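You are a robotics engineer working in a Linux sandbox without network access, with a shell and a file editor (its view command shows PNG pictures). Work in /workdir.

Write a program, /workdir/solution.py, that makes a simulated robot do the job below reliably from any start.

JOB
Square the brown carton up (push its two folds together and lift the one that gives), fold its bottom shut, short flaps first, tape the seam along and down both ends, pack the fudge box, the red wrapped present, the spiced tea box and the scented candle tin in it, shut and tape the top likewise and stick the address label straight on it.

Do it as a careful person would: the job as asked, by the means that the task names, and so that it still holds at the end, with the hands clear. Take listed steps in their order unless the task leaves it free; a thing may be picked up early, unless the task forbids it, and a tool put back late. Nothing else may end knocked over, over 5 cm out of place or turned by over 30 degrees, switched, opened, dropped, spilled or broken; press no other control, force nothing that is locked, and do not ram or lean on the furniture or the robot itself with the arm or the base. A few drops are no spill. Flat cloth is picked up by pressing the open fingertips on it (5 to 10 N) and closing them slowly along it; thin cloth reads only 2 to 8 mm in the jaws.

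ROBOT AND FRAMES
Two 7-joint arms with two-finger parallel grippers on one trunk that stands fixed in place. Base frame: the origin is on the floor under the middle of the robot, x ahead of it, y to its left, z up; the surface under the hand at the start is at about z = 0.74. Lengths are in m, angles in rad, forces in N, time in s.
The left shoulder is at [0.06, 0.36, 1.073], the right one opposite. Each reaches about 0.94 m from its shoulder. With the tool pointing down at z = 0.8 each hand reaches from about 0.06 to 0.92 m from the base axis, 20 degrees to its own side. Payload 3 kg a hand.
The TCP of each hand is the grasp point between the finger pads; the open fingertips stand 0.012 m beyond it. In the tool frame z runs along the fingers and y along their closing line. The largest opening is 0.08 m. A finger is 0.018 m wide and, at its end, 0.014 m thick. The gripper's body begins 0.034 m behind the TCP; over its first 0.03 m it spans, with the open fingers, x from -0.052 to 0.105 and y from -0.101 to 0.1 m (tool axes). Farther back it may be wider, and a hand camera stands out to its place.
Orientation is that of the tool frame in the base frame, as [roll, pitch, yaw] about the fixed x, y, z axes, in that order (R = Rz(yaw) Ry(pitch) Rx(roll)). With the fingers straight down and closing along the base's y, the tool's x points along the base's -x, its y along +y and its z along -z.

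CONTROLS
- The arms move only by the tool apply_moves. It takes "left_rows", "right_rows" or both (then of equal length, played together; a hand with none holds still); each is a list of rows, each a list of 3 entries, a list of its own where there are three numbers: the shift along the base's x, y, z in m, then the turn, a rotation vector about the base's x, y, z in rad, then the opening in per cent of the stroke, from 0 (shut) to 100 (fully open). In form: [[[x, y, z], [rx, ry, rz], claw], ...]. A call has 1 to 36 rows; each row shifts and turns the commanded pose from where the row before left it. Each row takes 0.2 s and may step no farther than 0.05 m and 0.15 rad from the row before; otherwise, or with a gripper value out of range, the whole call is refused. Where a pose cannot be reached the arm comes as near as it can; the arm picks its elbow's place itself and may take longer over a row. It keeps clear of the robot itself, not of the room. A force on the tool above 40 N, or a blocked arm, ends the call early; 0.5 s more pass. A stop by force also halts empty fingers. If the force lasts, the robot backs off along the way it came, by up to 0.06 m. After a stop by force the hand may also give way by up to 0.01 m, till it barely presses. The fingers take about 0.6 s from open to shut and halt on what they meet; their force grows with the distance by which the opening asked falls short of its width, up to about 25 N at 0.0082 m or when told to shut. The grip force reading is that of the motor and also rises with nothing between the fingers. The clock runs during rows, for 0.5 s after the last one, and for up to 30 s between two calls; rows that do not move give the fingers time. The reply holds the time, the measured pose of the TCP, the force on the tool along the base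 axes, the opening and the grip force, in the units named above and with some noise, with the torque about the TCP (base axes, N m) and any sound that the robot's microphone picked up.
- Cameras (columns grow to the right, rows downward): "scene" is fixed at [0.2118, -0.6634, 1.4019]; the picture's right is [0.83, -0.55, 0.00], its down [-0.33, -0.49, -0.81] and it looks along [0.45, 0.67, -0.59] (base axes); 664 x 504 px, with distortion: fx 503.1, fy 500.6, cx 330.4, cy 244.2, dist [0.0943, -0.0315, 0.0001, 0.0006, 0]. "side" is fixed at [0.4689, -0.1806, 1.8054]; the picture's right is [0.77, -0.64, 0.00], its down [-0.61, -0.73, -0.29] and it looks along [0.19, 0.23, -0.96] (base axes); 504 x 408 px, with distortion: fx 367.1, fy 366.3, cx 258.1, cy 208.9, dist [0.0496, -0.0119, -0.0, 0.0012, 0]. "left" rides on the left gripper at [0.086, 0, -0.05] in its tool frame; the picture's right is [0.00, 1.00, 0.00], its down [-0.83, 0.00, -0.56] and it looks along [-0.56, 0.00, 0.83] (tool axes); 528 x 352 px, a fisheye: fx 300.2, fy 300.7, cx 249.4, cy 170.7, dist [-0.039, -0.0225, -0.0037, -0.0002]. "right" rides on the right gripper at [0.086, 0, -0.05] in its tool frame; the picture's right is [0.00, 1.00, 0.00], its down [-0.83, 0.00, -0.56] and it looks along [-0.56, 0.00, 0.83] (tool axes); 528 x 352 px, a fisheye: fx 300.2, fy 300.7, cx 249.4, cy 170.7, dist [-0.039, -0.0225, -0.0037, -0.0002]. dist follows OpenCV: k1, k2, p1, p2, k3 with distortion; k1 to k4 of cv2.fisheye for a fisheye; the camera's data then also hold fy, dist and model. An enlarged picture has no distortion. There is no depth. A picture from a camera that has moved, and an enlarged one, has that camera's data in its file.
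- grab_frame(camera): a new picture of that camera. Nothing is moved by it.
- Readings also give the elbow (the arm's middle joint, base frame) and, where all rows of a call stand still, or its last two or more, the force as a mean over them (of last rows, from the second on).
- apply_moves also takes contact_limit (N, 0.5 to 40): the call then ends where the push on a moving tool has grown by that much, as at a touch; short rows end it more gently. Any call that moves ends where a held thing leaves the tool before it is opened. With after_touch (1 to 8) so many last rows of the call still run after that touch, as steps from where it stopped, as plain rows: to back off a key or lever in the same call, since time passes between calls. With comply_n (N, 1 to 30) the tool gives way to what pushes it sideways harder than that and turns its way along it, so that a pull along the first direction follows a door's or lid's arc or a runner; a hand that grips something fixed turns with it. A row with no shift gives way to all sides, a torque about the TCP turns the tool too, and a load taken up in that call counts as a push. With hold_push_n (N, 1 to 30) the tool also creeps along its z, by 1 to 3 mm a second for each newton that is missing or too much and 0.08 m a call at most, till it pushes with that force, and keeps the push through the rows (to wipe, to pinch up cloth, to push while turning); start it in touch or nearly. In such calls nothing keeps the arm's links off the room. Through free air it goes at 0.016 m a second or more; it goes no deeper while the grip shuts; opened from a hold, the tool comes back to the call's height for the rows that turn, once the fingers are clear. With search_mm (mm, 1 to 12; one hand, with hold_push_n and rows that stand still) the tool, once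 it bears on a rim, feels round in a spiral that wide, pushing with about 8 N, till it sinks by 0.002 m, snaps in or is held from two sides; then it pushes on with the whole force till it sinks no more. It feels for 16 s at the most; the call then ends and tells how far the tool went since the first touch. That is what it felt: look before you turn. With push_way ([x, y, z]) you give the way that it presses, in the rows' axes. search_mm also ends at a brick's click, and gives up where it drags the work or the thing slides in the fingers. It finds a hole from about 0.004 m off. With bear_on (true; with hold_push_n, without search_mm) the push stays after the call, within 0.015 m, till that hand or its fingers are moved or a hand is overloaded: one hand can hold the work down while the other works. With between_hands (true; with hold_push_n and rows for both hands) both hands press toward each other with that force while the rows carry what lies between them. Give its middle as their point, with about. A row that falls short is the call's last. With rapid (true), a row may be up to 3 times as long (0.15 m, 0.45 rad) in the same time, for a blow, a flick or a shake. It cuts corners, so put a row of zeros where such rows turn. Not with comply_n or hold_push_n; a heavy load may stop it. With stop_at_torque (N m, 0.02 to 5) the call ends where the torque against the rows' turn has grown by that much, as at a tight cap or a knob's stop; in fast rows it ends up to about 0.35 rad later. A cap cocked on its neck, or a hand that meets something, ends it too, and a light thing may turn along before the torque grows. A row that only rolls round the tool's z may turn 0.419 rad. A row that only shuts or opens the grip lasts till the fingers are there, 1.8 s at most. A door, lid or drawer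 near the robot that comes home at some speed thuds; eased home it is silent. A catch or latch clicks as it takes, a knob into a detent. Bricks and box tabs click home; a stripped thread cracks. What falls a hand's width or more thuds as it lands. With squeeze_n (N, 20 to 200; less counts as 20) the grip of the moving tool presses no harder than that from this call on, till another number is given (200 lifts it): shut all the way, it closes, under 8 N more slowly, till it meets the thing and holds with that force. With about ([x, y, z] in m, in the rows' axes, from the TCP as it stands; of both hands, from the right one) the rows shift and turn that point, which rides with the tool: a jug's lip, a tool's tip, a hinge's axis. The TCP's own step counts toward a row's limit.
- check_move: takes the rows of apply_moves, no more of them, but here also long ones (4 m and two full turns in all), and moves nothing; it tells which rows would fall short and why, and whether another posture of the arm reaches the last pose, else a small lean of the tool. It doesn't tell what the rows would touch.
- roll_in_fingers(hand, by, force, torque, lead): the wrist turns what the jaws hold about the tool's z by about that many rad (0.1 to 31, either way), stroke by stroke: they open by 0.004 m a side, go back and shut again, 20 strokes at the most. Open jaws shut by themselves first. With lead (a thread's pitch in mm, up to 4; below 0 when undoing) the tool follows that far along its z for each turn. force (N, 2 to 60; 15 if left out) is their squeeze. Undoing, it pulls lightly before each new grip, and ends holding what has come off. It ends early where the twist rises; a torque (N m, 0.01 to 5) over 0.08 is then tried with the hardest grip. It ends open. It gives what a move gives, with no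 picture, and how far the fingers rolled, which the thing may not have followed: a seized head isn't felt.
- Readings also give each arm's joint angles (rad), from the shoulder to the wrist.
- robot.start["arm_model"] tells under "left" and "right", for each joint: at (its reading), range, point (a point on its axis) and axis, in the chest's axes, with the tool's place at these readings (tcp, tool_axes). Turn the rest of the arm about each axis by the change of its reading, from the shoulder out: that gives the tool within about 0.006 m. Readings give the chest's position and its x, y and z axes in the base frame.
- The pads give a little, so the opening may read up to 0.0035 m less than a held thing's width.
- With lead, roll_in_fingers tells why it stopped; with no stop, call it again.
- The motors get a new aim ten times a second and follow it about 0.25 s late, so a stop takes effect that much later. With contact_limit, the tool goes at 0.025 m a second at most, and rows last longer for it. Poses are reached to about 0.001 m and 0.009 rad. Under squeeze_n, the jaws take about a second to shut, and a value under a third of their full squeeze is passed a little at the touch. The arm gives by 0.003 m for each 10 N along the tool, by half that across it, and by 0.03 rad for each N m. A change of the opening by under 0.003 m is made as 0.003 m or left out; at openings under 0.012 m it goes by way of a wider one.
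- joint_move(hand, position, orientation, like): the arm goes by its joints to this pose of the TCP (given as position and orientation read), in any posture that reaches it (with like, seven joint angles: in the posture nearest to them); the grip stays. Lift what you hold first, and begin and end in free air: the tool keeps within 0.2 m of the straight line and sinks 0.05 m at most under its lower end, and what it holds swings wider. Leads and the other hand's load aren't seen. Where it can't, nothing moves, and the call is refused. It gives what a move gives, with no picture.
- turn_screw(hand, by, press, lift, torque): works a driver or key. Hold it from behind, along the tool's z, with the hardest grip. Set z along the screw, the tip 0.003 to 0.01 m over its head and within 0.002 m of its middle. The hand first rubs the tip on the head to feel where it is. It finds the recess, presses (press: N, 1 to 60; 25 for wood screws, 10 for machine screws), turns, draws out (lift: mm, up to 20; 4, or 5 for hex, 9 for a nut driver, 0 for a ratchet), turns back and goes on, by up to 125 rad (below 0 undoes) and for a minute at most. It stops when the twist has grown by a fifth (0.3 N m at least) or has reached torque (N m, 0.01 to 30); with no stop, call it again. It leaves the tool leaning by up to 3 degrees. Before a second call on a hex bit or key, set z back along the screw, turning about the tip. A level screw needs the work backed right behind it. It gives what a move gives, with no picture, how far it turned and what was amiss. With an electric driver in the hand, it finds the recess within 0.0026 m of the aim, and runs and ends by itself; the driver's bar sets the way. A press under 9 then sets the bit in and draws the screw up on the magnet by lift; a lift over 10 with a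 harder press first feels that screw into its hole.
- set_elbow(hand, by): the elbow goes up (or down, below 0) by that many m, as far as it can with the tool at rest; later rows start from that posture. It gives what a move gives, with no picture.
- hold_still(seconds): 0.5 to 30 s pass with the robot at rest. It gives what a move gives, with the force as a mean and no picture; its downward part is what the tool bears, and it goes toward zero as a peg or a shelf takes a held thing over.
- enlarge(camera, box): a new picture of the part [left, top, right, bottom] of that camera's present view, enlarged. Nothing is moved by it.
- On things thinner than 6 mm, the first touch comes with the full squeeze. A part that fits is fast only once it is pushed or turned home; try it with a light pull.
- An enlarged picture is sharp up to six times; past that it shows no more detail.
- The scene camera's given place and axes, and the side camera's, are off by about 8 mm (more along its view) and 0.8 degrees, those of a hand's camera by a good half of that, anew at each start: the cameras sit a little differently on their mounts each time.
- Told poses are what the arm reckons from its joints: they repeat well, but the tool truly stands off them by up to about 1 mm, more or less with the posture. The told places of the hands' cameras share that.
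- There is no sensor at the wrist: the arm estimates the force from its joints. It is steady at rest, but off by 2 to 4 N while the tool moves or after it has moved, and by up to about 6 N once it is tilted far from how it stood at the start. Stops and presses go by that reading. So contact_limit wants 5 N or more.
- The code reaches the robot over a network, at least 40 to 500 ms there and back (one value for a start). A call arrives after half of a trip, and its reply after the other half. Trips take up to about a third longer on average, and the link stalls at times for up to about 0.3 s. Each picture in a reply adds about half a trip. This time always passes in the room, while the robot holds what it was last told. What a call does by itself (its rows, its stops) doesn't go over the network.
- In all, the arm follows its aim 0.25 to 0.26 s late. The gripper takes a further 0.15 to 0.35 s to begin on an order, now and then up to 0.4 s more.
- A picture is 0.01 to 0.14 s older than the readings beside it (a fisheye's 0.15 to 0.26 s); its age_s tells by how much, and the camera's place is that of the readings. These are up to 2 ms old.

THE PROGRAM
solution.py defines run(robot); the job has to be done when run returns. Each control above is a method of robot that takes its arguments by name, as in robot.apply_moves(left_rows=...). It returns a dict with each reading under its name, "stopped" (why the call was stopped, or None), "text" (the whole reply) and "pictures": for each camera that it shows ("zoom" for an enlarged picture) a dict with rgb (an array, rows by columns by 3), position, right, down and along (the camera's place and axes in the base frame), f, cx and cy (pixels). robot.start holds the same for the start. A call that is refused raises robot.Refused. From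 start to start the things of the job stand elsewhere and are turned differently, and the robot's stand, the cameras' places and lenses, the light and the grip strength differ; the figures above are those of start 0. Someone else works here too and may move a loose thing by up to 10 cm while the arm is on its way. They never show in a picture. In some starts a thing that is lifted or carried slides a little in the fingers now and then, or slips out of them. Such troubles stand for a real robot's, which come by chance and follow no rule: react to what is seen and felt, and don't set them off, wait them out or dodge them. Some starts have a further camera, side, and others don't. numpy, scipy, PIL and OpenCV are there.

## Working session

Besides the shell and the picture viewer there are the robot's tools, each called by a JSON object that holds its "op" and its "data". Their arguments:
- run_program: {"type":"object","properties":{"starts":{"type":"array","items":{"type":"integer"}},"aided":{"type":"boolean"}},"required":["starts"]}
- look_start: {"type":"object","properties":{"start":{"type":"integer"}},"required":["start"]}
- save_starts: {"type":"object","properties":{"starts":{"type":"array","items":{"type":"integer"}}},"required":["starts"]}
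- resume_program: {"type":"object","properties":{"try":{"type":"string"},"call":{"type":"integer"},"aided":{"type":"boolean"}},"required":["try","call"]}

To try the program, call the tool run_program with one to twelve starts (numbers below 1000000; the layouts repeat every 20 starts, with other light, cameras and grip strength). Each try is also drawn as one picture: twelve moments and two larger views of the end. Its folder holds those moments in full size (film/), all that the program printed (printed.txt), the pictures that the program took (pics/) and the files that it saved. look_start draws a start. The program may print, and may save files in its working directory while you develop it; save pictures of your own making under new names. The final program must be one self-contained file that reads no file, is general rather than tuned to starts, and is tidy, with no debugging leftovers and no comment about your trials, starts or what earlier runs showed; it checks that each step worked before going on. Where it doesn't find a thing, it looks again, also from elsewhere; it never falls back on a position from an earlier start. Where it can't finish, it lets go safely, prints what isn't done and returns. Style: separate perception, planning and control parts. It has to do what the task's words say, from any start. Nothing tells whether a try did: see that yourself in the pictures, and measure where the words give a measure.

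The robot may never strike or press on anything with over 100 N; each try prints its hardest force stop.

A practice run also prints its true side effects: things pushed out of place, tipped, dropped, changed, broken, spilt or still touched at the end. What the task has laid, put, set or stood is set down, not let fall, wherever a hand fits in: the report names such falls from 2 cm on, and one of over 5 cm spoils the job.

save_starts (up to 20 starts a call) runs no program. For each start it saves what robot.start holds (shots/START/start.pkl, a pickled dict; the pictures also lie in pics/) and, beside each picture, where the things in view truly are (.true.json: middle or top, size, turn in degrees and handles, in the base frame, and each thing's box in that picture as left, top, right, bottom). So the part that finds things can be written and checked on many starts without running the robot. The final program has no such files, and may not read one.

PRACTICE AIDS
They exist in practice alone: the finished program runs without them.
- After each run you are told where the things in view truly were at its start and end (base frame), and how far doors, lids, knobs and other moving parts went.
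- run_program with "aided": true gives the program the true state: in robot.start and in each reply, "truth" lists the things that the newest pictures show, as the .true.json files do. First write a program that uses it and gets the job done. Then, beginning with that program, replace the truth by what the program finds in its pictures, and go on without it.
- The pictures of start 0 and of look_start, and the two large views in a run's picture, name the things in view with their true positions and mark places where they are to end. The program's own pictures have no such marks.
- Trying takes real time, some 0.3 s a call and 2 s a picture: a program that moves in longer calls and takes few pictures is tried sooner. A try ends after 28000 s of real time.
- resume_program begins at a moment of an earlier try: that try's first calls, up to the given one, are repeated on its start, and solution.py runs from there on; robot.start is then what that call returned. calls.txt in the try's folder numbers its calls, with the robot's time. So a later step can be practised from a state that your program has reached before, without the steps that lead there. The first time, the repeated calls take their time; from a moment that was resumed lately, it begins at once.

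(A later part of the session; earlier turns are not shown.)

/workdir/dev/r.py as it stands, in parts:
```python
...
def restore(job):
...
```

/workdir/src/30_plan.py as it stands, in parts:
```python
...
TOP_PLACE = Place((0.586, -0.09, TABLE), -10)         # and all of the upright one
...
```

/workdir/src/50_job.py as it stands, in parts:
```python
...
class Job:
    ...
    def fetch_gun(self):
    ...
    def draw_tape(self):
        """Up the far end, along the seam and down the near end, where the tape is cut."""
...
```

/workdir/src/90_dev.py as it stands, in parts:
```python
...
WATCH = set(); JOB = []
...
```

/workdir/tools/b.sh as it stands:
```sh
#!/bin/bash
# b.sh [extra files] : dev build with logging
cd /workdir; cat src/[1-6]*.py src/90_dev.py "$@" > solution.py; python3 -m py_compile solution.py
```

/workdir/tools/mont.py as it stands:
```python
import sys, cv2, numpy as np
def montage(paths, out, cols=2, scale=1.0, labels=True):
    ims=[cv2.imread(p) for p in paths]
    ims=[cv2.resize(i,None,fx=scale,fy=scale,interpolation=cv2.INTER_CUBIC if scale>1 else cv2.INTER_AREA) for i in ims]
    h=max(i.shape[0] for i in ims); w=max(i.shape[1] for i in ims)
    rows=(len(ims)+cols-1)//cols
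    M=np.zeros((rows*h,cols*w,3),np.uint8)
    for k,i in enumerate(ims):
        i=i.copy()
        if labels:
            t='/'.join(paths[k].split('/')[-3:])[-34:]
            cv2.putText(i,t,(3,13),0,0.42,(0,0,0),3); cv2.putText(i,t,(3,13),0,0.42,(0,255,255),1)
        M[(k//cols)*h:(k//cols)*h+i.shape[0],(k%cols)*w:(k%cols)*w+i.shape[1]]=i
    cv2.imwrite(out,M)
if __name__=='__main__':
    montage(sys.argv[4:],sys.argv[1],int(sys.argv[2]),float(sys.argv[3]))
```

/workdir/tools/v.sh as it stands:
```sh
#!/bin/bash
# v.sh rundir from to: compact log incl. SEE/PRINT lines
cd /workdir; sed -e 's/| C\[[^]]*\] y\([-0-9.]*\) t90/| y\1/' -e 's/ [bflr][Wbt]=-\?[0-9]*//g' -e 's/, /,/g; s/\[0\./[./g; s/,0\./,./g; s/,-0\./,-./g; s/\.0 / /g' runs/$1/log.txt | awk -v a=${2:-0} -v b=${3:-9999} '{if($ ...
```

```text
truly, at the start (base frame, m): brown carton middle [0.66, -0.052, 0.742], turned -82.0 degrees; fudge box middle [0.635, 0.21, 0.761], turned 5.0 degrees; brown carton inside top [0.616, -0.058, 0.818], turned -82.0 degrees; red wrapped present middle [0.527, 0.292, 0.763], turned 7.0 degrees; spiced tea box middle [0.626, 0.301, 0.765], turned 10.0 degrees; scented candle tin middle [0.537, 0.199, 0.764], turned -83.0 degrees; address label middle [0.774, 0.197, 0.815], turned -74.0 degrees; brown carton back bottom flap middle [0.592, -0.213, 0.751], turned to 0.0 degrees (shut 90.0, open 0.0); brown carton back wall middle [0.68, -0.201, 0.751], turned to 178.0 degrees (shut 90.0, open 0.0); brown carton back top flap middle [0.768, -0.189, 0.751], turned to 0.0 degrees (shut 90.0, open 0.0); red tape gun middle [0.655, -0.402, 0.769], turned 14.0 degrees; plywood mat middle [0.582, 0.25, 0.743], turned -83.0 degrees; brown carton front bottom flap middle [0.572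, -0.064, 0.742], turned to 0.0 degrees (shut 90.0, open 0.0); brown carton left bottom flap middle [0.571, -0.029, 0.748], turned to 0.0 degrees (shut 90.0, open 0.0); brown carton left wall middle [0.656, -0.018, 0.748], turned to 2.0 degrees (shut 90.0, open 0.0); brown carton front top flap middle [0.748, -0.041, 0.742], turned to 0.0 degrees (shut 90.0, open 0.0)
truly, at the end (base frame, m): brown carton middle [0.595, -0.012, 0.792], turned -9.0 degrees; fudge box middle [0.652, -0.104, 0.762], turned -99.0 degrees; brown carton inside top [0.583, -0.087, 0.748], turned -9.0 degrees; red wrapped present middle [0.521, -0.081, 0.764], turned -98.0 degrees; spiced tea box middle [0.583, -0.109, 0.762], turned -99.0 degrees; scented candle tin middle [0.593, -0.044, 0.762], turned 178.0 degrees; address label middle [0.591, -0.053, 0.845], turned -99.0 degrees; plywood mat middle [0.582, 0.25, 0.743], turned -83.0 degrees; red tape gun middle [0.656, -0.402, 0.769], turned 13.0 degrees; brown carton back top flap middle [0.583, -0.126, 0.843], turned to 90.2 degrees (shut 90.0, open 0.0); brown carton back wall middle [0.577, -0.164, 0.792], turned to 92.4 degrees (shut 90.0, open 0.0); sponge middle [0.28, 0.588, 0.876]; brown carton left top flap middle [0.513, -0.075, 0.839], turned to 90.0 degrees (shut 90.0, open 0.0); brown carton right top flap middle [0.658, -0.101, 0.839], turned to 90.0 degrees (shut 90.0, open 0.0); brown carton front top flap middle [0.589, -0.049, 0.843], turned to 90.3 degrees (shut 90.0, open 0.0); brown carton left wall middle [0.475, -0.07, 0.792], turned to 87.6 degrees (shut 90.0, open 0.0)
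truly, parts that move: brown carton back bottom flap turns from 90 (shut) to 0 (open) degrees: 0 at the start, -62.8 to 90.3 on the way, 90 at the end; brown carton back wall turns from 90 (shut) to 0 (open) degrees: 178 at the start, 45.4 to 178 on the way, 92.4 at the end; brown carton back top flap turns from 90 (shut) to 0 (open) degrees: 0 at the start, -62.6 to 90.3 on the way, 90.2 at the end; brown carton front bottom flap turns from 90 (shut) to 0 (open) degrees: 0 at the start, -79.1 to 90.3 on the way, 90 at the end; brown carton left bottom flap turns from 90 (shut) to 0 (open) degrees: 0 at the start, 0 to 123.8 on the way, 89.7 at the end; brown carton left wall turns from 90 (shut) to 0 (open) degrees: 2 at the start, 2 to 134.6 on the way, 87.6 at the end; brown carton front top flap turns from 90 (shut) to 0 (open) degrees: 0 at the start, -79.2 to 90.3 on the way, 90.3 at the end; brown carton right bottom flap turns from 90 (shut) to 0 (open) degrees: -0 at the start, -0 to 125.5 on the way, 89.7 at the end
The carton is packed, taped and labelled.

start 73: the program ran to its end; ended at 1097 s after 439 calls; force stops 0; side effects: none; picture: runs/083_start73/film.png
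truly, at the start (base frame, m): brown carton middle [0.658, -0.059, 0.742], turned -64.0 degrees; fudge box middle [0.627, 0.199, 0.761], turned -2.0 degrees; brown carton inside top [0.618, -0.079, 0.818], turned -64.0 degrees; red wrapped present middle [0.529, 0.293, 0.763], turned 0.0 degrees; spiced tea box middle [0.629, 0.291, 0.765], turned 3.0 degrees; scented candle tin middle [0.529, 0.199, 0.764], turned -90.0 degrees; address label middle [0.742, 0.214, 0.815], turned -82.0 degrees; plywood mat middle [0.579, 0.245, 0.743], turned -90.0 degrees; label feeder middle [0.768, 0.217, 0.777], turned -82.0 degrees; brown carton back bottom flap middle [0.644, -0.233, 0.751], turned to 0.0 degrees (shut 90.0, open 0.0); brown carton right bottom flap middle [0.663, -0.262, 0.744], turned to -0.0 degrees (shut 90.0, open 0.0); brown carton back wall middle [0.724, -0.193, 0.751], turned to 178.0 degrees (shut 90.0, open 0.0); red tape gun middle [0.642, -0.413, 0.769], turned 8.0 degrees; brown carton right wall middle [0.74, -0.225, 0.744], turned to 2.0 degrees (shut 90.0, open 0.0); brown carton front bottom flap middle [0.578, -0.098, 0.742], turned to 0.0 degrees (shut 90.0, open 0.0); brown carton left bottom flap middle [0.566, -0.065, 0.748], turned to 0.0 degrees (shut 90.0, open 0.0)
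truly, at the end (base frame, m): brown carton middle [0.59, -0.17, 0.792], turned -40.0 degrees; fudge box middle [0.597, -0.272, 0.762], turned -130.0 degrees; red wrapped present middle [0.49, -0.199, 0.764], turned -124.0 degrees; spiced tea box middle [0.526, -0.251, 0.763], turned -128.0 degrees; scented candle tin middle [0.569, -0.2, 0.762], turned 149.0 degrees; address label middle [0.742, 0.214, 0.815], turned -82.0 degrees; brown carton back top flap middle [0.507, -0.28, 0.878], turned to 24.3 degrees (shut 90.0, open 0.0); brown carton right top flap middle [0.599, -0.279, 0.84], turned to 88.1 degrees (shut 90.0, open 0.0); red tape gun middle [0.49, -0.187, 0.865], turned -50.0 degrees; brown carton front top flap middle [0.578, -0.184, 0.877], turned to 27.7 degrees (shut 90.0, open 0.0); brown carton back wall middle [0.497, -0.292, 0.792], turned to 92.5 degrees (shut 90.0, open 0.0); brown carton right wall middle [0.629, -0.303, 0.792], turned to 87.5 degrees (shut 90.0, open 0.0); brown carton left top flap middle [0.485, -0.181, 0.825], turned to 111.6 degrees (shut 90.0, open 0.0); plywood mat middle [0.579, 0.245, 0.743], turned -90.0 degrees; brown carton back bottom flap middle [0.521, -0.263, 0.742], turned to 90.0 degrees (shut 90.0, open 0.0); brown carton left wall middle [0.457, -0.16, 0.792], turned to 87.5 degrees (shut 90.0, open 0.0)
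truly, parts that move: brown carton back bottom flap turns from 90 (shut) to 0 (open) degrees: 0 at the start, -62.2 to 90.3 on the way, 90 at the end; brown carton right bottom flap turns from 90 (shut) to 0 (open) degrees: -0 at the start, -0 to 124.9 on the way, 89.7 at the end; brown carton back wall turns from 90 (shut) to 0 (open) degrees: 178 at the start, 45.8 to 178 on the way, 92.5 at the end; brown carton right wall turns from 90 (shut) to 0 (open) degrees: 2 at the start, 2 to 134.2 on the way, 87.5 at the end; brown carton front bottom flap turns from 90 (shut) to 0 (open) degrees: 0 at the start, -78.8 to 90.3 on the way, 90 at the end; brown carton left bottom flap turns from 90 (shut) to 0 (open) degrees: 0 at the start, 0 to 123.2 on the way, 89.7 at the end; brown carton left top flap turns from 90 (shut) to 0 (open) degrees: 0 at the start, -67.1 to 124.5 on the way, 111.6 at the end; brown carton left wall turns from 90 (shut) to 0 (open) degrees: 2 at the start, 2 to 134.2 on the way, 87.5 at the end
Fault: the flaps did not stay shut
Trouble: the tape gun was not found
Fault: the flaps did not stay shut
Trouble: the tape gun was not found
Fault: the flaps did not stay shut
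Trouble: the tape gun was not found
Fault: the flaps did not stay shut
Trouble: the tape gun was not found
Fault: the flaps did not stay shut
Stopped: the flaps did not stay shut.
Not done: shut and tape the top, stick the label on, put the tape gun back.

start 74: the program ran to its end; ended at 769 s after 317 calls; force stops 0; side effects: none; picture: runs/083_start74/film.png
truly, at the start (base frame, m): brown carton middle [0.623, -0.09, 0.742], turned -118.0 degrees; fudge box middle [0.642, 0.207, 0.761], turned 5.0 degrees; brown carton inside top [0.583, -0.069, 0.818], turned -118.0 degrees; red wrapped present middle [0.533, 0.288, 0.763], turned 7.0 degrees; spiced tea box middle [0.632, 0.298, 0.765], turned 10.0 degrees; scented candle tin middle [0.544, 0.195, 0.764], turned -83.0 degrees; address label middle [0.753, 0.185, 0.815], turned -80.0 degrees; brown carton left wall middle [0.639, -0.059, 0.748], turned to 2.0 degrees (shut 90.0, open 0.0); brown carton back wall middle [0.552, -0.222, 0.751], turned to 178.0 degrees (shut 90.0, open 0.0); brown carton front bottom flap middle [0.544, -0.048, 0.742], turned to 0.0 degrees (shut 90.0, open 0.0); brown carton left bottom flap middle [0.564, -0.019, 0.748], turned to 0.0 degrees (shut 90.0, open 0.0); brown carton left top flap middle [0.714, -0.098, 0.748], turned to 0.0 degrees (shut 90.0, open 0.0); brown carton front top flap middle [0.701, -0.131, 0.742], turned to 0.0 degrees (shut 90.0, open 0.0); brown carton back bottom flap middle [0.474, -0.181, 0.751], turned to 0.0 degrees (shut 90.0, open 0.0); brown carton back top flap middle [0.631, -0.264, 0.751], turned to 0.0 degrees (shut 90.0, open 0.0); brown carton right bottom flap middle [0.461, -0.214, 0.744], turned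 to -0.0 degrees (shut 90.0, open 0.0)
truly, at the end (base frame, m): brown carton middle [0.598, -0.015, 0.792], turned -8.0 degrees; fudge box middle [0.656, -0.105, 0.762], turned -100.0 degrees; brown carton inside top [0.586, -0.091, 0.748], turned -8.0 degrees; red wrapped present middle [0.523, -0.085, 0.764], turned -98.0 degrees; spiced tea box middle [0.587, -0.116, 0.762], turned -98.0 degrees; scented candle tin middle [0.598, -0.049, 0.762], turned 179.0 degrees; address label middle [0.591, -0.056, 0.845], turned -98.0 degrees; red tape gun middle [0.629, -0.416, 0.769], turned 7.0 degrees; plywood mat middle [0.588, 0.246, 0.743], turned -83.0 degrees; brown carton back top flap middle [0.587, -0.13, 0.843], turned to 90.2 degrees (shut 90.0, open 0.0); brown carton back wall middle [0.581, -0.168, 0.792], turned to 92.5 degrees (shut 90.0, open 0.0); sponge middle [0.28, 0.588, 0.876]; brown carton left top flap middle [0.517, -0.079, 0.839], turned to 90.0 degrees (shut 90.0, open 0.0); brown carton right top flap middle [0.662, -0.104, 0.839], turned to 90.0 degrees (shut 90.0, open 0.0); brown carton front top flap middle [0.592, -0.053, 0.843], turned to 90.3 degrees (shut 90.0, open 0.0); label feeder middle [0.778, 0.19, 0.777], turned -80.0 degrees
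truly, parts that move: brown carton left wall turns from 90 (shut) to 0 (open) degrees: 2 at the start, 2 to 135 on the way, 87.5 at the end; brown carton back wall turns from 90 (shut) to 0 (open) degrees: 178 at the start, 45 to 178 on the way, 92.5 at the end; brown carton front bottom flap turns from 90 (shut) to 0 (open) degrees: 0 at the start, -78.8 to 90.3 on the way, 90 at the end; brown carton left bottom flap turns from 90 (shut) to 0 (open) degrees: 0 at the start, 0 to 124.3 on the way, 89.7 at the end; brown carton left top flap turns from 90 (shut) to 0 (open) degrees: 0 at the start, -66.8 to 125 on the way, 90 at the end; brown carton front top flap turns from 90 (shut) to 0 (open) degrees: 0 at the start, -78.1 to 90.3 on the way, 90.3 at the end; brown carton back bottom flap turns from 90 (shut) to 0 (open) degrees: 0 at the start, -62.6 to 90.3 on the way, 90 at the end; brown carton back top flap turns from 90 (shut) to 0 (open) degrees: 0 at the start, -62.1 to 90.3 on the way, 90.2 at the end
The carton is packed, taped and labelled.

start 75: the program ran to its end; ended at 795 s after 313 calls; force stops 0; side effects: none; picture: runs/083_start75/film.png
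truly, at the start (base frame, m): brown carton middle [0.668, -0.062, 0.742], turned -78.0 degrees; fudge box middle [0.627, 0.2, 0.761], turned -5.0 degrees; brown carton inside top [0.625, -0.071, 0.818], turned -78.0 degrees; red wrapped present middle [0.535, 0.3, 0.763], turned -3.0 degrees; spiced tea box middle [0.635, 0.292, 0.765], turned 0.0 degrees; scented candle tin middle [0.53, 0.206, 0.764], turned -93.0 degrees; address label middle [0.748, 0.225, 0.815], turned -92.0 degrees; plywood mat middle [0.582, 0.249, 0.743], turned -93.0 degrees; brown carton back wall middle [0.7, -0.209, 0.751], turned to 178.0 degrees (shut 90.0, open 0.0); brown carton back bottom flap middle [0.613, -0.227, 0.751], turned to 0.0 degrees (shut 90.0, open 0.0); brown carton back top flap middle [0.787, -0.19, 0.751], turned to 0.0 degrees (shut 90.0, open 0.0); label feeder middle [0.774, 0.224, 0.777], turned -92.0 degrees; brown carton front bottom flap middle [0.581, -0.081, 0.742], turned to 0.0 degrees (shut 90.0, open 0.0); brown carton left wall middle [0.661, -0.028, 0.748], turned to 2.0 degrees (shut 90.0, open 0.0); brown carton left bottom flap middle [0.578, -0.045, 0.748], turned to 0.0 degrees (shut 90.0, open 0.0); red tape gun middle [0.63, -0.423, 0.769], turned 8.0 degrees
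truly, at the end (base frame, m): brown carton middle [0.599, -0.013, 0.792], turned -9.0 degrees; fudge box middle [0.656, -0.103, 0.762], turned -100.0 degrees; brown carton inside top [0.587, -0.089, 0.748], turned -9.0 degrees; red wrapped present middle [0.525, -0.081, 0.764], turned -98.0 degrees; spiced tea box middle [0.587, -0.112, 0.762], turned -99.0 degrees; scented candle tin middle [0.598, -0.047, 0.762], turned 167.0 degrees; address label middle [0.594, -0.054, 0.845], turned -99.0 degrees; red tape gun middle [0.631, -0.423, 0.769], turned 8.0 degrees; plywood mat middle [0.582, 0.249, 0.743], turned -93.0 degrees; brown carton back top flap middle [0.587, -0.128, 0.843], turned to 90.2 degrees (shut 90.0, open 0.0); brown carton back wall middle [0.581, -0.166, 0.792], turned to 92.5 degrees (shut 90.0, open 0.0); sponge middle [0.28, 0.588, 0.876]; brown carton left top flap middle [0.518, -0.076, 0.839], turned to 90.0 degrees (shut 90.0, open 0.0); brown carton right top flap middle [0.663, -0.102, 0.839], turned to 90.0 degrees (shut 90.0, open 0.0); label feeder middle [0.774, 0.224, 0.777], turned -92.0 degrees; brown carton front top flap middle [0.593, -0.051, 0.843], turned to 90.3 degrees (shut 90.0, open 0.0)
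truly, parts that move: brown carton back wall turns from 90 (shut) to 0 (open) degrees: 178 at the start, 45 to 178 on the way, 92.5 at the end; brown carton back bottom flap turns from 90 (shut) to 0 (open) degrees: 0 at the start, -62.7 to 90.3 on the way, 90 at the end; brown carton back top flap turns from 90 (shut) to 0 (open) degrees: 0 at the start, -63 to 90.3 on the way, 90.2 at the end; brown carton front bottom flap turns from 90 (shut) to 0 (open) degrees: 0 at the start, -78.7 to 90.3 on the way, 90 at the end; brown carton left wall turns from 90 (shut) to 0 (open) degrees: 2 at the start, 2 to 135 on the way, 87.5 at the end; brown carton left bottom flap turns from 90 (shut) to 0 (open) degrees: 0 at the start, 0 to 123.4 on the way, 89.7 at the end; brown carton right bottom flap turns from 90 (shut) to 0 (open) degrees: -0 at the start, -0 to 123.6 on the way, 89.7 at the end; brown carton left top flap turns from 90 (shut) to 0 (open) degrees: 0 at the start, -65.7 to 123.3 on the way, 90 at the end
The carton is packed, taped and labelled.

start 76: the program ran to its end; ended at 722 s after 310 calls; force stops 0; side effects: none; picture: runs/083_start76/film.png
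truly, at the start (base frame, m): brown carton middle [0.62, -0.084, 0.742], turned -79.0 degrees; fudge box middle [0.645, 0.207, 0.761], turned -8.0 degrees; brown carton inside top [0.576, -0.092, 0.818], turned -79.0 degrees; red wrapped present middle [0.557, 0.31, 0.763], turned -6.0 degrees; spiced tea box middle [0.657, 0.298, 0.765], turned -3.0 degrees; scented candle tin middle [0.548, 0.217, 0.764], turned -96.0 degrees; address label middle [0.773, 0.224, 0.815], turned -79.0 degrees; brown carton back wall middle [0.648, -0.231, 0.751], turned to 178.0 degrees (shut 90.0, open 0.0); brown carton back top flap middle [0.736, -0.214, 0.751], turned to 0.0 degrees (shut 90.0, open 0.0); brown carton back bottom flap middle [0.561, -0.248, 0.751], turned to 0.0 degrees (shut 90.0, open 0.0); brown carton right top flap middle [0.739, -0.249, 0.744], turned to -0.0 degrees (shut 90.0, open 0.0); brown carton right bottom flap middle [0.572, -0.281, 0.744], turned to -0.0 degrees (shut 90.0, open 0.0); brown carton front top flap middle [0.707, -0.067, 0.742], turned to 0.0 degrees (shut 90.0, open 0.0); plywood mat middle [0.602, 0.257, 0.743], turned -96.0 degrees; brown carton left wall middle [0.613, -0.049, 0.748], turned to 2.0 degrees (shut 90.0, open 0.0); brown carton left top flap middle [0.697, -0.033, 0.748], turned to 0.0 degrees (shut 90.0, open 0.0)
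truly, at the end (base frame, m): brown carton middle [0.595, -0.01, 0.792], turned -9.0 degrees; fudge box middle [0.651, -0.1, 0.762], turned -99.0 degrees; brown carton inside top [0.583, -0.086, 0.748], turned -9.0 degrees; red wrapped present middle [0.52, -0.078, 0.764], turned -98.0 degrees; spiced tea box middle [0.583, -0.109, 0.762], turned -98.0 degrees; scented candle tin middle [0.593, -0.043, 0.762], turned 165.0 degrees; address label middle [0.59, -0.055, 0.845], turned -99.0 degrees; red tape gun middle [0.638, -0.411, 0.769], turned 5.0 degrees; plywood mat middle [0.602, 0.257, 0.743], turned -96.0 degrees; brown carton back top flap middle [0.583, -0.125, 0.843], turned to 90.2 degrees (shut 90.0, open 0.0); brown carton back wall middle [0.577, -0.163, 0.792], turned to 92.5 degrees (shut 90.0, open 0.0); sponge middle [0.28, 0.588, 0.876]; brown carton left top flap middle [0.513, -0.073, 0.839], turned to 90.0 degrees (shut 90.0, open 0.0); brown carton right top flap middle [0.659, -0.099, 0.839], turned to 90.0 degrees (shut 90.0, open 0.0); brown carton front top flap middle [0.589, -0.048, 0.843], turned to 90.3 degrees (shut 90.0, open 0.0); label feeder middle [0.798, 0.229, 0.777], turned -79.0 degrees
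truly, parts that move: brown carton back wall turns from 90 (shut) to 0 (open) degrees: 178 at the start, 45.6 to 178 on the way, 92.5 at the end; brown carton back top flap turns from 90 (shut) to 0 (open) degrees: 0 at the start, -62.4 to 90.3 on the way, 90.2 at the end; brown carton back bottom flap turns from 90 (shut) to 0 (open) degrees: 0 at the start, -62.8 to 90.3 on the way, 90 at the end; brown carton right top flap turns from 90 (shut) to 0 (open) degrees: -0 at the start, -66.2 to 123.8 on the way, 90 at the end; brown carton right bottom flap turns from 90 (shut) to 0 (open) degrees: -0 at the start, -0 to 123.6 on the way, 89.7 at the end; brown carton front top flap turns from 90 (shut) to 0 (open) degrees: 0 at the start, -79.2 to 90.3 on the way, 90.3 at the end; brown carton left wall turns from 90 (shut) to 0 (open) degrees: 2 at the start, 2 to 134.4 on the way, 87.5 at the end; brown carton left top flap turns from 90 (shut) to 0 (open) degrees: 0 at the start, -66.3 to 121.8 on the way, 90 at the end
The carton is packed, taped and labelled.

start 77: the program ran to its end; ended at 715 s after 310 calls; force stops 0; side effects: none; picture: runs/083_start77/film.png
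truly, at the start (base frame, m): brown carton middle [0.635, -0.058, 0.742], turned -113.0 degrees; fudge box middle [0.627, 0.199, 0.761], turned -2.0 degrees; brown carton inside top [0.594, -0.041, 0.818], turned -113.0 degrees; red wrapped present middle [0.529, 0.293, 0.763], turned 0.0 degrees; spiced tea box middle [0.629, 0.291, 0.765], turned 3.0 degrees; scented candle tin middle [0.529, 0.199, 0.764], turned -90.0 degrees; address label middle [0.754, 0.205, 0.815], turned -86.0 degrees; plywood mat middle [0.579, 0.245, 0.743], turned -90.0 degrees; brown carton back top flap middle [0.658, -0.231, 0.751], turned to 0.0 degrees (shut 90.0, open 0.0); brown carton front top flap middle [0.717, -0.093, 0.742], turned to 0.0 degrees (shut 90.0, open 0.0); brown carton left top flap middle [0.727, -0.059, 0.748], turned to 0.0 degrees (shut 90.0, open 0.0); brown carton back wall middle [0.576, -0.196, 0.751], turned to 178.0 degrees (shut 90.0, open 0.0); brown carton left wall middle [0.648, -0.026, 0.748], turned to 2.0 degrees (shut 90.0, open 0.0); label feeder middle [0.78, 0.207, 0.777], turned -86.0 degrees; brown carton back bottom flap middle [0.494, -0.162, 0.751], turned to 0.0 degrees (shut 90.0, open 0.0); brown carton left bottom flap middle [0.57, 0.007, 0.748], turned to 0.0 degrees (shut 90.0, open 0.0)
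truly, at the end (base frame, m): brown carton middle [0.588, -0.008, 0.792], turned -7.0 degrees; fudge box middle [0.644, -0.096, 0.762], turned -99.0 degrees; brown carton inside top [0.578, -0.085, 0.748], turned -7.0 degrees; red wrapped present middle [0.515, -0.081, 0.764], turned -99.0 degrees; spiced tea box middle [0.579, -0.11, 0.762], turned -96.0 degrees; scented candle tin middle [0.585, -0.042, 0.762], turned 173.0 degrees; address label middle [0.585, -0.049, 0.845], turned -97.0 degrees; plywood mat middle [0.579, 0.245, 0.743], turned -90.0 degrees; red tape gun middle [0.653, -0.41, 0.769], turned 5.0 degrees; brown carton back top flap middle [0.58, -0.124, 0.843], turned to 90.2 degrees (shut 90.0, open 0.0); brown carton back wall middle [0.575, -0.162, 0.792], turned to 92.5 degrees (shut 90.0, open 0.0); sponge middle [0.28, 0.588, 0.876]; brown carton left top flap middle [0.509, -0.075, 0.839], turned to 90.0 degrees (shut 90.0, open 0.0); brown carton right top flap middle [0.655, -0.096, 0.839], turned to 90.0 degrees (shut 90.0, open 0.0); label feeder middle [0.78, 0.207, 0.777], turned -86.0 degrees; brown carton front top flap middle [0.583, -0.046, 0.843], turned to 90.3 degrees (shut 90.0, open 0.0)
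truly, parts that move: brown carton back top flap turns from 90 (shut) to 0 (open) degrees: 0 at the start, -62.6 to 90.3 on the way, 90.2 at the end; brown carton front top flap turns from 90 (shut) to 0 (open) degrees: 0 at the start, -79.4 to 90.3 on the way, 90.3 at the end; brown carton left top flap turns from 90 (shut) to 0 (open) degrees: 0 at the start, -68.3 to 125.4 on the way, 90 at the end; brown carton back wall turns from 90 (shut) to 0 (open) degrees: 178 at the start, 45 to 178 on the way, 92.5 at the end; brown carton left wall turns from 90 (shut) to 0 (open) degrees: 2 at the start, 2 to 135 on the way, 87.5 at the end; brown carton back bottom flap turns from 90 (shut) to 0 (open) degrees: 0 at the start, -63.2 to 90.3 on the way, 90 at the end; brown carton left bottom flap turns from 90 (shut) to 0 (open) degrees: 0 at the start, 0 to 124.3 on the way, 89.7 at the end; brown carton right bottom flap turns from 90 (shut) to 0 (open) degrees: -0 at the start, -0 to 124.1 on the way, 89.7 at the end
The carton is packed, taped and labelled.
```

```bash
cd /workdir; cp solution.py old/final_083.py; ls runs/083_start73 runs/083_start73/film; wc -l runs/083_start73/calls.txt; sed -n 225,300p runs/083_start73/calls.txt | cut -c1-200; cat tools/res2.py
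```

```text
runs/083_start73:
calls.txt
film
film.png
pics
printed.txt
solution.py

runs/083_start73/film:
00_0s.png
01_25s.png
02_90s.png
03_137s.png
04_202s.png
05_259s.png
06_355s.png
07_446s.png
08_618s.png
09_772s.png
10_1016s.png
11_1097s.png
439 runs/083_start73/calls.txt
225 581.8 s grab_frame
226 585.6 s apply_moves
227 586.0 s grab_frame
228 591.5 s apply_moves
229 592.7 s apply_moves
230 595.2 s apply_moves
231 598.7 s apply_moves
232 600.9 s apply_moves
233 604.5 s apply_moves
234 606.9 s apply_moves
235 608.4 s apply_moves
236 611.1 s apply_moves
237 616.0 s apply_moves
238 618.4 s apply_moves
239 620.3 s apply_moves
240 621.4 s apply_moves
241 622.7 s apply_moves
242 625.4 s apply_moves
243 629.2 s apply_moves
244 630.3 s apply_moves
245 630.7 s grab_frame
246 636.3 s apply_moves
247 636.8 s grab_frame
248 640.1 s apply_moves
249 640.5 s grab_frame
250 643.5 s apply_moves
251 645.5 s apply_moves
252 647.8 s apply_moves
253 652.9 s apply_moves
254 656.1 s apply_moves
255 657.4 s apply_moves
256 658.5 s apply_moves
257 662.5 s apply_moves
258 664.4 s apply_moves
259 666.3 s apply_moves
260 668.3 s apply_moves
261 674.0 s apply_moves
262 677.7 s apply_moves
263 678.9 s apply_moves
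264 680.4 s apply_moves
265 683.6 s apply_moves
266 689.3 s apply_moves
267 691.1 s apply_moves
268 692.2 s apply_moves
269 693.7 s apply_moves
270 696.8 s apply_moves
271 704.7 s apply_moves
272 708.8 s apply_moves
273 712.1 s apply_moves
274 716.6 s apply_moves
275 718.0 s set_elbow
276 720.1 s apply_moves
277 728.4 s apply_moves
278 729.5 s apply_moves
279 729.9 s grab_frame
280 730.5 s grab_frame
281 734.2 s apply_moves
282 734.7 s grab_frame
283 735.3 s grab_frame
284 738.9 s joint_move
285 745.4 s apply_moves
286 745.8 s grab_frame
287 746.5 s grab_frame
288 750.6 s apply_moves
289 751.0 s grab_frame
290 751.7 s grab_frame
291 755.8 s apply_moves
292 756.3 s grab_frame
293 756.9 s grab_frame
294 772.0 s apply_moves
295 772.4 s grab_frame
296 776.5 s apply_moves
297 778.0 s apply_moves
298 779.3 s apply_moves
299 780.8 s apply_moves
300 782.1 s apply_moves
# res2.py run call held_pic top? : state for resuming a run made without the dev build
import sys; sys.path.insert(0,'/workdir/tools'); from Q import *
d,n,pic,top=sys.argv[1],int(sys.argv[2]),[int(x) for x in sys.argv[3].split(',')],int(sys.argv[4]); flaps=eval(sys.argv[5]) if len(sys.argv)>5 else [90]*4
F,V=qsetup(d); m,w=pickle.load(open('/workdir/runs/%s/mounts2.pkl'%d,'rb')); E=Eyes(None); P=TAPING_PLACE
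c=E.carton([V(p) for p in pic],Carton((*P.p[:2],(RIM_ON_FLAPS,RIM_ON_BOTTOM)[top]),P.yaw,0,zip(FLAPS,flaps)))
vs=[V(f) for f in F[:12]]; print('CALL0=%d'%n); print('def restore(job):')
for k,x in(('mounts',m),('whites',w)): print('    job.eyes.%s={h:np.array(v) for h,v in %r.items()}'%(k,{h:v.tolist() for h,v in x.items()}))
print('    job.carton=Carton(%s,%s,%s,zip(FLAPS,%s))'%(c.p.tolist(),c.yaw,c.shear,[float(c.flaps[f]) for f in FLAPS]))
for nm in 'GUN LABEL FUDGE PRESENT TEA CANDLE'.split():
    p=E.find(vs[-2:]+vs[6:8]+vs[2:4],[eval(nm)]); print('    job.places[%s]=Place(%s,%s,%s)'%(nm,p.p.tolist(),p.yaw,nm))
print('    job.gun_home=job.places[GUN]')
```

View /workdir/runs/083_start73/film.png

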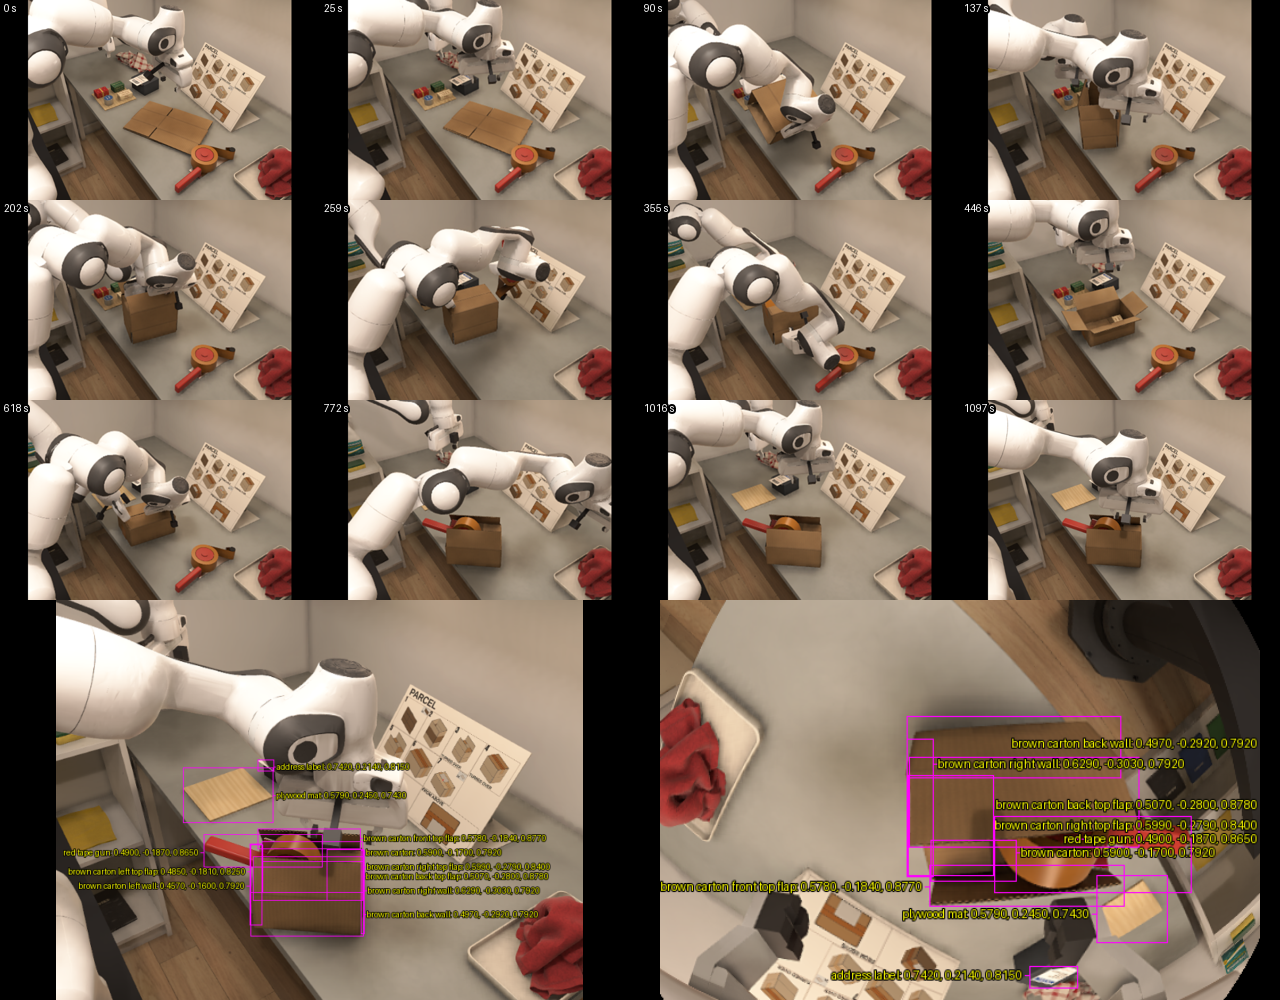

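```bash
cd /workdir && cat tools/Q.py; ls runs/083_start73/pics | grep png | sed -n '60,110p' | tr '\n' ' '; cat tools/w.sh; cat dev/t5.py | head -30
```

```text
# offline views of a run made without the dev build
import sys; sys.path.insert(0,'/workdir/tools'); from P import *
def qsetup(d):
    F=sorted(glob.glob('/workdir/runs/%s/pics/*.png'%d)); F=[f for f in F if not f.split('/')[-1].startswith('000') and f.endswith(('left.png','right.png'))]
    hand=lambda f:f[:-4].split('_')[-1]
    f='/workdir/runs/%s/mounts2.pkl'%d
    if not os.path.exists(f):
        m=find_mounts([View(hand(x),picture(x)) for x in F[:12]])
        w={h:table_white([View(h,picture(x),m[h]) for x in F[:12] if hand(x)==h]) for h in HANDS}; pickle.dump((m,w),open(f,'wb'))
    m,w=pickle.load(open(f,'rb'))
    def V(x):
        if isinstance(x,int): x=[y for y in F if int(y.split('/')[-1].split('_')[0])==x][0]
        return View(hand(x),picture(x),m[hand(x)],w[hand(x)])
    return F,V
262_left.png 263_right.png 266_right.png 285_right.png 287_right.png 289_right.png 322_left.png 323_right.png 325_left.png 326_right.png 329_left.png 330_right.png 332_left.png 333_right.png 335_left.png 336_right.png 339_right.png 349_right.png 351_right.png 353_left.png 354_right.png 356_left.png 357_right.png 359_left.png 360_right.png 365_left.png 366_right.png 368_left.png 369_right.png 373_left.png 374_right.png 376_left.png 377_right.png 379_left.png 380_right.png 383_left.png 384_right.png 386_left.png 387_right.png 389_left.png 390_right.png 394_left.png 395_right.png 397_left.png 398_right.png 401_left.png 402_right.png 405_left.png 406_right.png 408_left.png 409_right.png #!/bin/bash
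# w.sh run from to : compact log without flap angles
cd /workdir; sed -e 's/, /,/g; s/\[0\./[./g; s/,0\./,./g; s/,-0\./,-./g; s/\.0 / /g; s/ [bflr][Wbt]=-\?[0-9]*//g' runs/$1/log.txt | awk -v a=${2:-0} -v b=${3:-9999} '{if($1+0>0)n=$1+0} n>=a && n<=b' | grep -v " look:" | cut -c1-${W:-170}
_draw = Job.draw_tape
def _d(self):
    global TAPE_READY, TAPE_START
    z = -0.040
    if self.carton.p[2] > 0.9: z = (-0.040, -0.028, -0.016)[int(abs(self.arms.robot.start['left_position'][0]) * 1e4 + 0.5) % 3]
    log('FARLEG', z); TAPE_READY = (0.142, z, 86, 0); TAPE_START = [TAPE_READY, (0.122, z, 86, 0), (0.122, z, 86, 8)]; TAPE_UP[0] = TAPE_START[-1]
    _draw(self)
Job.draw_tape = _d
```

```bash
cd /workdir && sed -i 's/P=TAPING_PLACE/P=(BOTTOM_PLACE,TOP_PLACE)[top]/' tools/res2.py && python3 tools/res2.py 083_start73 245 285 1 > dev/r.py && cat >> dev/r.py <<'E'
def main(job, steps):
    restore(job); job.carton_goal = TOP_PLACE; job.arms.aim['left'] = job.arms.aim['left']._replace(grip=90); WATCH.add('red tape gun')
    job.fetch_gun(); job.draw_tape()
E
cat dev/r.py | cut -c1-220; tools/b.sh dev/r.py; python3 tools/mont.py /tmp/m.png 3 1 runs/083_start73/pics/{285_right,289_right,322_left,323_right,325_left,326_right}.png
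```

```text
CALL0=245
def restore(job):
    job.eyes.mounts={h:np.array(v) for h,v in {'left': [0.00022368820574285346, -0.0009849159369705839, 0.0037616538040287227, -0.006657182778099014, 0.0007972117884068342, 0.01002015923241999], 'right': [0.0068610336433
    job.eyes.whites={h:np.array(v) for h,v in {'left': [5.293352127075195, 5.160788059234619, 5.020257949829102], 'right': [5.344069004058838, 5.270238876342773, 5.156668186187744]}.items()}
    job.carton=Carton([0.5905340582220078, -0.08807121685690147, 0.8424999999999999],-9.321653772062099,2.18455346474137,zip(FLAPS,[90.0, 89.81367907512073, 90.15135200615555, 88.27390866325487]))
    job.places[GUN]=Place([0.6426325638433867, -0.41351856599280573, 0.769],8.252171603149039,GUN)
    job.places[LABEL]=Place([0.7429303434428386, 0.2147472474218803, 0.815],7.8838527433231445,LABEL)
    job.places[FUDGE]=Place([0.6280106316380117, 0.1999582945430917, 0.7751100837926406],-1.557405459914663,FUDGE)
    job.places[PRESENT]=Place([0.5292674363562415, 0.29503305850272177, 0.7785577543053687],0.5955971607753214,PRESENT)
    job.places[TEA]=Place([0.6295895510883883, 0.29217615349302384, 0.7828226859801587],2.6655228725897877,TEA)
    job.places[CANDLE]=Place([0.5296700115601339, 0.20009479669417196, 0.783],0.0,CANDLE)
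    job.gun_home=job.places[GUN]
def main(job, steps):
    restore(job); job.carton_goal = TOP_PLACE; job.arms.aim['left'] = job.arms.aim['left']._replace(grip=90); WATCH.add('red tape gun')
    job.fetch_gun(); job.draw_tape()
```

{"op": "resume_program", "data": {"try": "083_start73", "call": 245, "aided": true}}

```text
start 73: the program ran to its end; ended at 719 s after 31 calls; force stops 0; side effects: tape gun is still touched; picture: runs/084_start73/film.png
truly, at the start (base frame, m): brown carton middle [0.658, -0.059, 0.742], turned -64.0 degrees; fudge box middle [0.627, 0.199, 0.761], turned -2.0 degrees; brown carton inside top [0.618, -0.079, 0.818], turned -64.0 degrees; red wrapped present middle [0.529, 0.293, 0.763], turned 0.0 degrees; spiced tea box middle [0.629, 0.291, 0.765], turned 3.0 degrees; scented candle tin middle [0.529, 0.199, 0.764], turned -90.0 degrees; address label middle [0.742, 0.214, 0.815], turned -82.0 degrees; plywood mat middle [0.579, 0.245, 0.743], turned -90.0 degrees; label feeder middle [0.768, 0.217, 0.777], turned -82.0 degrees; brown carton back bottom flap middle [0.644, -0.233, 0.751], turned to 0.0 degrees (shut 90.0, open 0.0); brown carton right bottom flap middle [0.663, -0.262, 0.744], turned to -0.0 degrees (shut 90.0, open 0.0); brown carton back wall middle [0.724, -0.193, 0.751], turned to 178.0 degrees (shut 90.0, open 0.0); red tape gun middle [0.642, -0.413, 0.769], turned 8.0 degrees; brown carton right wall middle [0.74, -0.225, 0.744], turned to 2.0 degrees (shut 90.0, open 0.0); brown carton front bottom flap middle [0.578, -0.098, 0.742], turned to 0.0 degrees (shut 90.0, open 0.0); brown carton left bottom flap middle [0.566, -0.065, 0.748], turned to 0.0 degrees (shut 90.0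, open 0.0)
truly, at the end (base frame, m): brown carton middle [0.573, -0.1, 0.792], turned -16.0 degrees; fudge box middle [0.619, -0.189, 0.762], turned -106.0 degrees; brown carton inside top [0.552, -0.174, 0.748], turned -16.0 degrees; red wrapped present middle [0.492, -0.157, 0.764], turned -103.0 degrees; spiced tea box middle [0.548, -0.195, 0.762], turned -105.0 degrees; scented candle tin middle [0.566, -0.128, 0.762], turned 169.0 degrees; address label middle [0.742, 0.214, 0.815], turned -82.0 degrees; brown carton front top flap middle [0.562, -0.137, 0.843], turned to 90.3 degrees (shut 90.0, open 0.0); brown carton right top flap middle [0.626, -0.196, 0.839], turned to 90.0 degrees (shut 90.0, open 0.0); red tape gun middle [0.46, -0.185, 0.962], turned 4.0 degrees; brown carton right wall middle [0.663, -0.205, 0.792], turned to 87.5 degrees (shut 90.0, open 0.0); brown carton back top flap middle [0.544, -0.227, 0.872], turned to 39.6 degrees (shut 90.0, open 0.0); brown carton front bottom flap middle [0.562, -0.137, 0.742], turned to 90.0 degrees (shut 90.0, open 0.0); brown carton left top flap middle [0.485, -0.154, 0.839], turned to 90.0 degrees (shut 90.0, open 0.0); brown carton left wall middle [0.447, -0.146, 0.792], turned to 87.5 degrees (shut 90.0, open 0.0); brown carton back bottom flap middle [0.548, -0.213, 0.742], turned to 90.0 degrees (shut 90.0, open 0.0)
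truly, parts that move: brown carton back bottom flap turns from 90 (shut) to 0 (open) degrees: 0 at the start, -62.2 to 90.3 on the way, 90 at the end; brown carton right bottom flap turns from 90 (shut) to 0 (open) degrees: -0 at the start, -0 to 124.9 on the way, 89.7 at the end; brown carton back wall turns from 90 (shut) to 0 (open) degrees: 178 at the start, 45.8 to 178 on the way, 92.5 at the end; brown carton right wall turns from 90 (shut) to 0 (open) degrees: 2 at the start, 2 to 134.2 on the way, 87.5 at the end; brown carton front bottom flap turns from 90 (shut) to 0 (open) degrees: 0 at the start, -78.8 to 90.3 on the way, 90 at the end; brown carton left bottom flap turns from 90 (shut) to 0 (open) degrees: 0 at the start, 0 to 123.2 on the way, 89.7 at the end; brown carton left top flap turns from 90 (shut) to 0 (open) degrees: 0 at the start, -67.1 to 124.5 on the way, 90 at the end; brown carton left wall turns from 90 (shut) to 0 (open) degrees: 2 at the start, 2 to 134.2 on the way, 87.5 at the end
```

```bash
cd /workdir && W=260 tools/v.sh 084_start73; ls runs/084_start73/film
```

```text
SEE tape gun  1 ['e1.00 c1.00'] [ 0.6437 -0.4138  0.769 ] 8.1 
248 t640 hover_over:1217 L[0,5,16] o72.8 R[0,0,0] o43.9 q0.04 g0 | y-9 gun[.644,-.413,.769] y8 t0
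SEE tape gun  1 ['e0.74 c0.83'] [ 0.6454 -0.413   0.769 ] 8.3 err [1.4 0.  0. ] 0.3
250 t643 fetch_gun:1432 L[0,5,16] o72.8 R[0,-1,1] o43.9 q0.09 g0 | y-9 gun[.644,-.413,.769] y8 t0
251 t645 fetch_gun:1433 L[0,4,16] o72.8 R[-2,-1,5] o22.1 q0.42 g29 | y-9 gun[.644,-.414,.769] y8 t0
252 t647 fetch_gun:1437 L[1,4,15] o72.8 R[0,-1,-5] o22.1 q0.09 g29 | y-9 gun[.643,-.414,.878] y8 t1
253 t652 fetch_gun:1438 L[-2,5,17] o72.8 R[-1,0,-3] o22.1 q0.18 g29 | y-9 gun[.746,-.377,.956] y-4 t90
254 t655 draw_tape:1450 L[-1,4,17] o72.8 R[0,-1,5] o24.5 q0.49 g29 | y-9 gun[.773,-.132,.891] y-151 t87
255 t656 draw_tape:1451 L[1,5,16] o72.8 R[3,-1,25] o23.1 q0.61 g29 | y-9 gun[.765,-.13,.894] y-106 t87
256 t658 draw_tape:1452 L[0,4,16] o72.8 R[3,0,31] o23.5 q0.67 g29 | y-9 gun[.765,-.13,.894] y-109 t87
257 t662 draw_tape:1453 L[0,5,16] o72.8 R[7,0,27] o23.8 q-0.51 g29 | y-9 gun[.754,-.126,.897] y-47 t87
258 t663 draw_tape:1456 L[0,5,16] o72.8 R[7,1,22] o25.2 q-0.68 g29 | y-9 gun[.754,-.126,.897] y-46 t87
259 t665 draw_tape:1456 L[0,5,16] o72.8 R[6,1,21] o26.9 q-0.77 g29 | y-9 gun[.754,-.126,.897] y-45 t87
260 t667 draw_tape:1456 L[0,5,17] o72.8 R[6,0,18] o28.2 q-0.92 g29 | y-9 gun[.754,-.126,.897] y-46 t87
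261 t673 draw_tape:1457 L[-1,5,16] o72.8 R[8,-1,-1] o24.5 q-0.63 g29 | y-9 gun[.676,-.112,.958] y-11 t88
262 t677 hold_top:1442 L[-1,1,0] o48.3 R[2,-1,1] o22.1 q-0.03 g29 | y-14 gun[.665,-.108,.945] y-9 t90
263 t678 hold_top:1443 L[-2,1,0] o48.3 R[2,0,0] o22.1 q-0.08 g29 | y-14 gun[.665,-.108,.945] y-9 t90
264 t679 hold_top:1444 L[-2,-2,9] o48.3 R[2,0,0] o22.1 q0.00 g29 | y-14 gun[.665,-.108,.945] y-9 t90
265 t682 hold_top:1445 L[-3,-1,15] o48.3 R[2,0,0] o22.1 q0.05 g29 | y-14 gun[.665,-.108,.945] y-9 t90
266 t688 draw_tape:1459 L[-4,-2,16] o48.3 R[5,3,6] o31.6 q-0.63 g29 | y-14 gun[.526,-.083,.977] y-11 t83
267 t690 hold_top:1442 L[-2,4,4] o48.6 R[2,2,6] o31.6 q-0.58 g28 | y-16 gun[.525,-.088,.977] y-15 t81
268 t691 hold_top:1443 L[0,3,0] o48.3 R[2,1,5] o31.6 q-0.57 g29 | y-17 gun[.524,-.089,.976] y-15 t81
269 t692 hold_top:1444 L[-2,-2,3] o48.3 R[3,2,6] o31.6 q-0.62 g29 | y-17 gun[.524,-.088,.976] y-15 t80
270 t696 hold_top:1445 L[-4,-1,20] o48.3 R[4,2,5] o31.6 q-0.59 g29 | y-17 gun[.524,-.088,.976] y-15 t80
271 t703 draw_tape:1462 L[-4,-1,20] o48.3 R[-2,4,5] o25.2 q-0.42 g28 | y-17 gun[.394,-.047,.909] y0 t91
272 t707 draw_tape:1462 L[-3,-1,20] o48.3 R[-2,3,9] o29.2 q-1.25 g29 | y-17 gun[.394,-.044,.881] y0 t86
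273 t711 draw_tape:1462 L[26,-7,19] o48.6 R[-34,4,11] o42.5 q-1.39 g29 | y-17 gun[.465,-.058,.933] y-2 t84
274 t715 draw_tape:1462 L[6,3,20] o46.9 R[3,3,28] o55.8 q-5.68 g29 | y-17 gun[.458,-.06,.957] y-6 t82
275 t716 set_elbow [.63,-.244,-.044,2.859,2.218,.935,.086] [.63,-.244,-.044,2.859,2.218,.935,.086] right hand out of reach,approached as far as the arm can: row 1
276 t719 draw_tape:1464 L[0,0,0] o48.3 R[1,9,16] o57.1 q-2.60 g29 | y-16 gun[.46,-.185,.962] y4 t91
00_0s.png
01_25s.png
02_76s.png
03_116s.png
04_158s.png
05_202s.png
06_243s.png
07_303s.png
08_378s.png
09_471s.png
10_586s.png
11_719s.png
```

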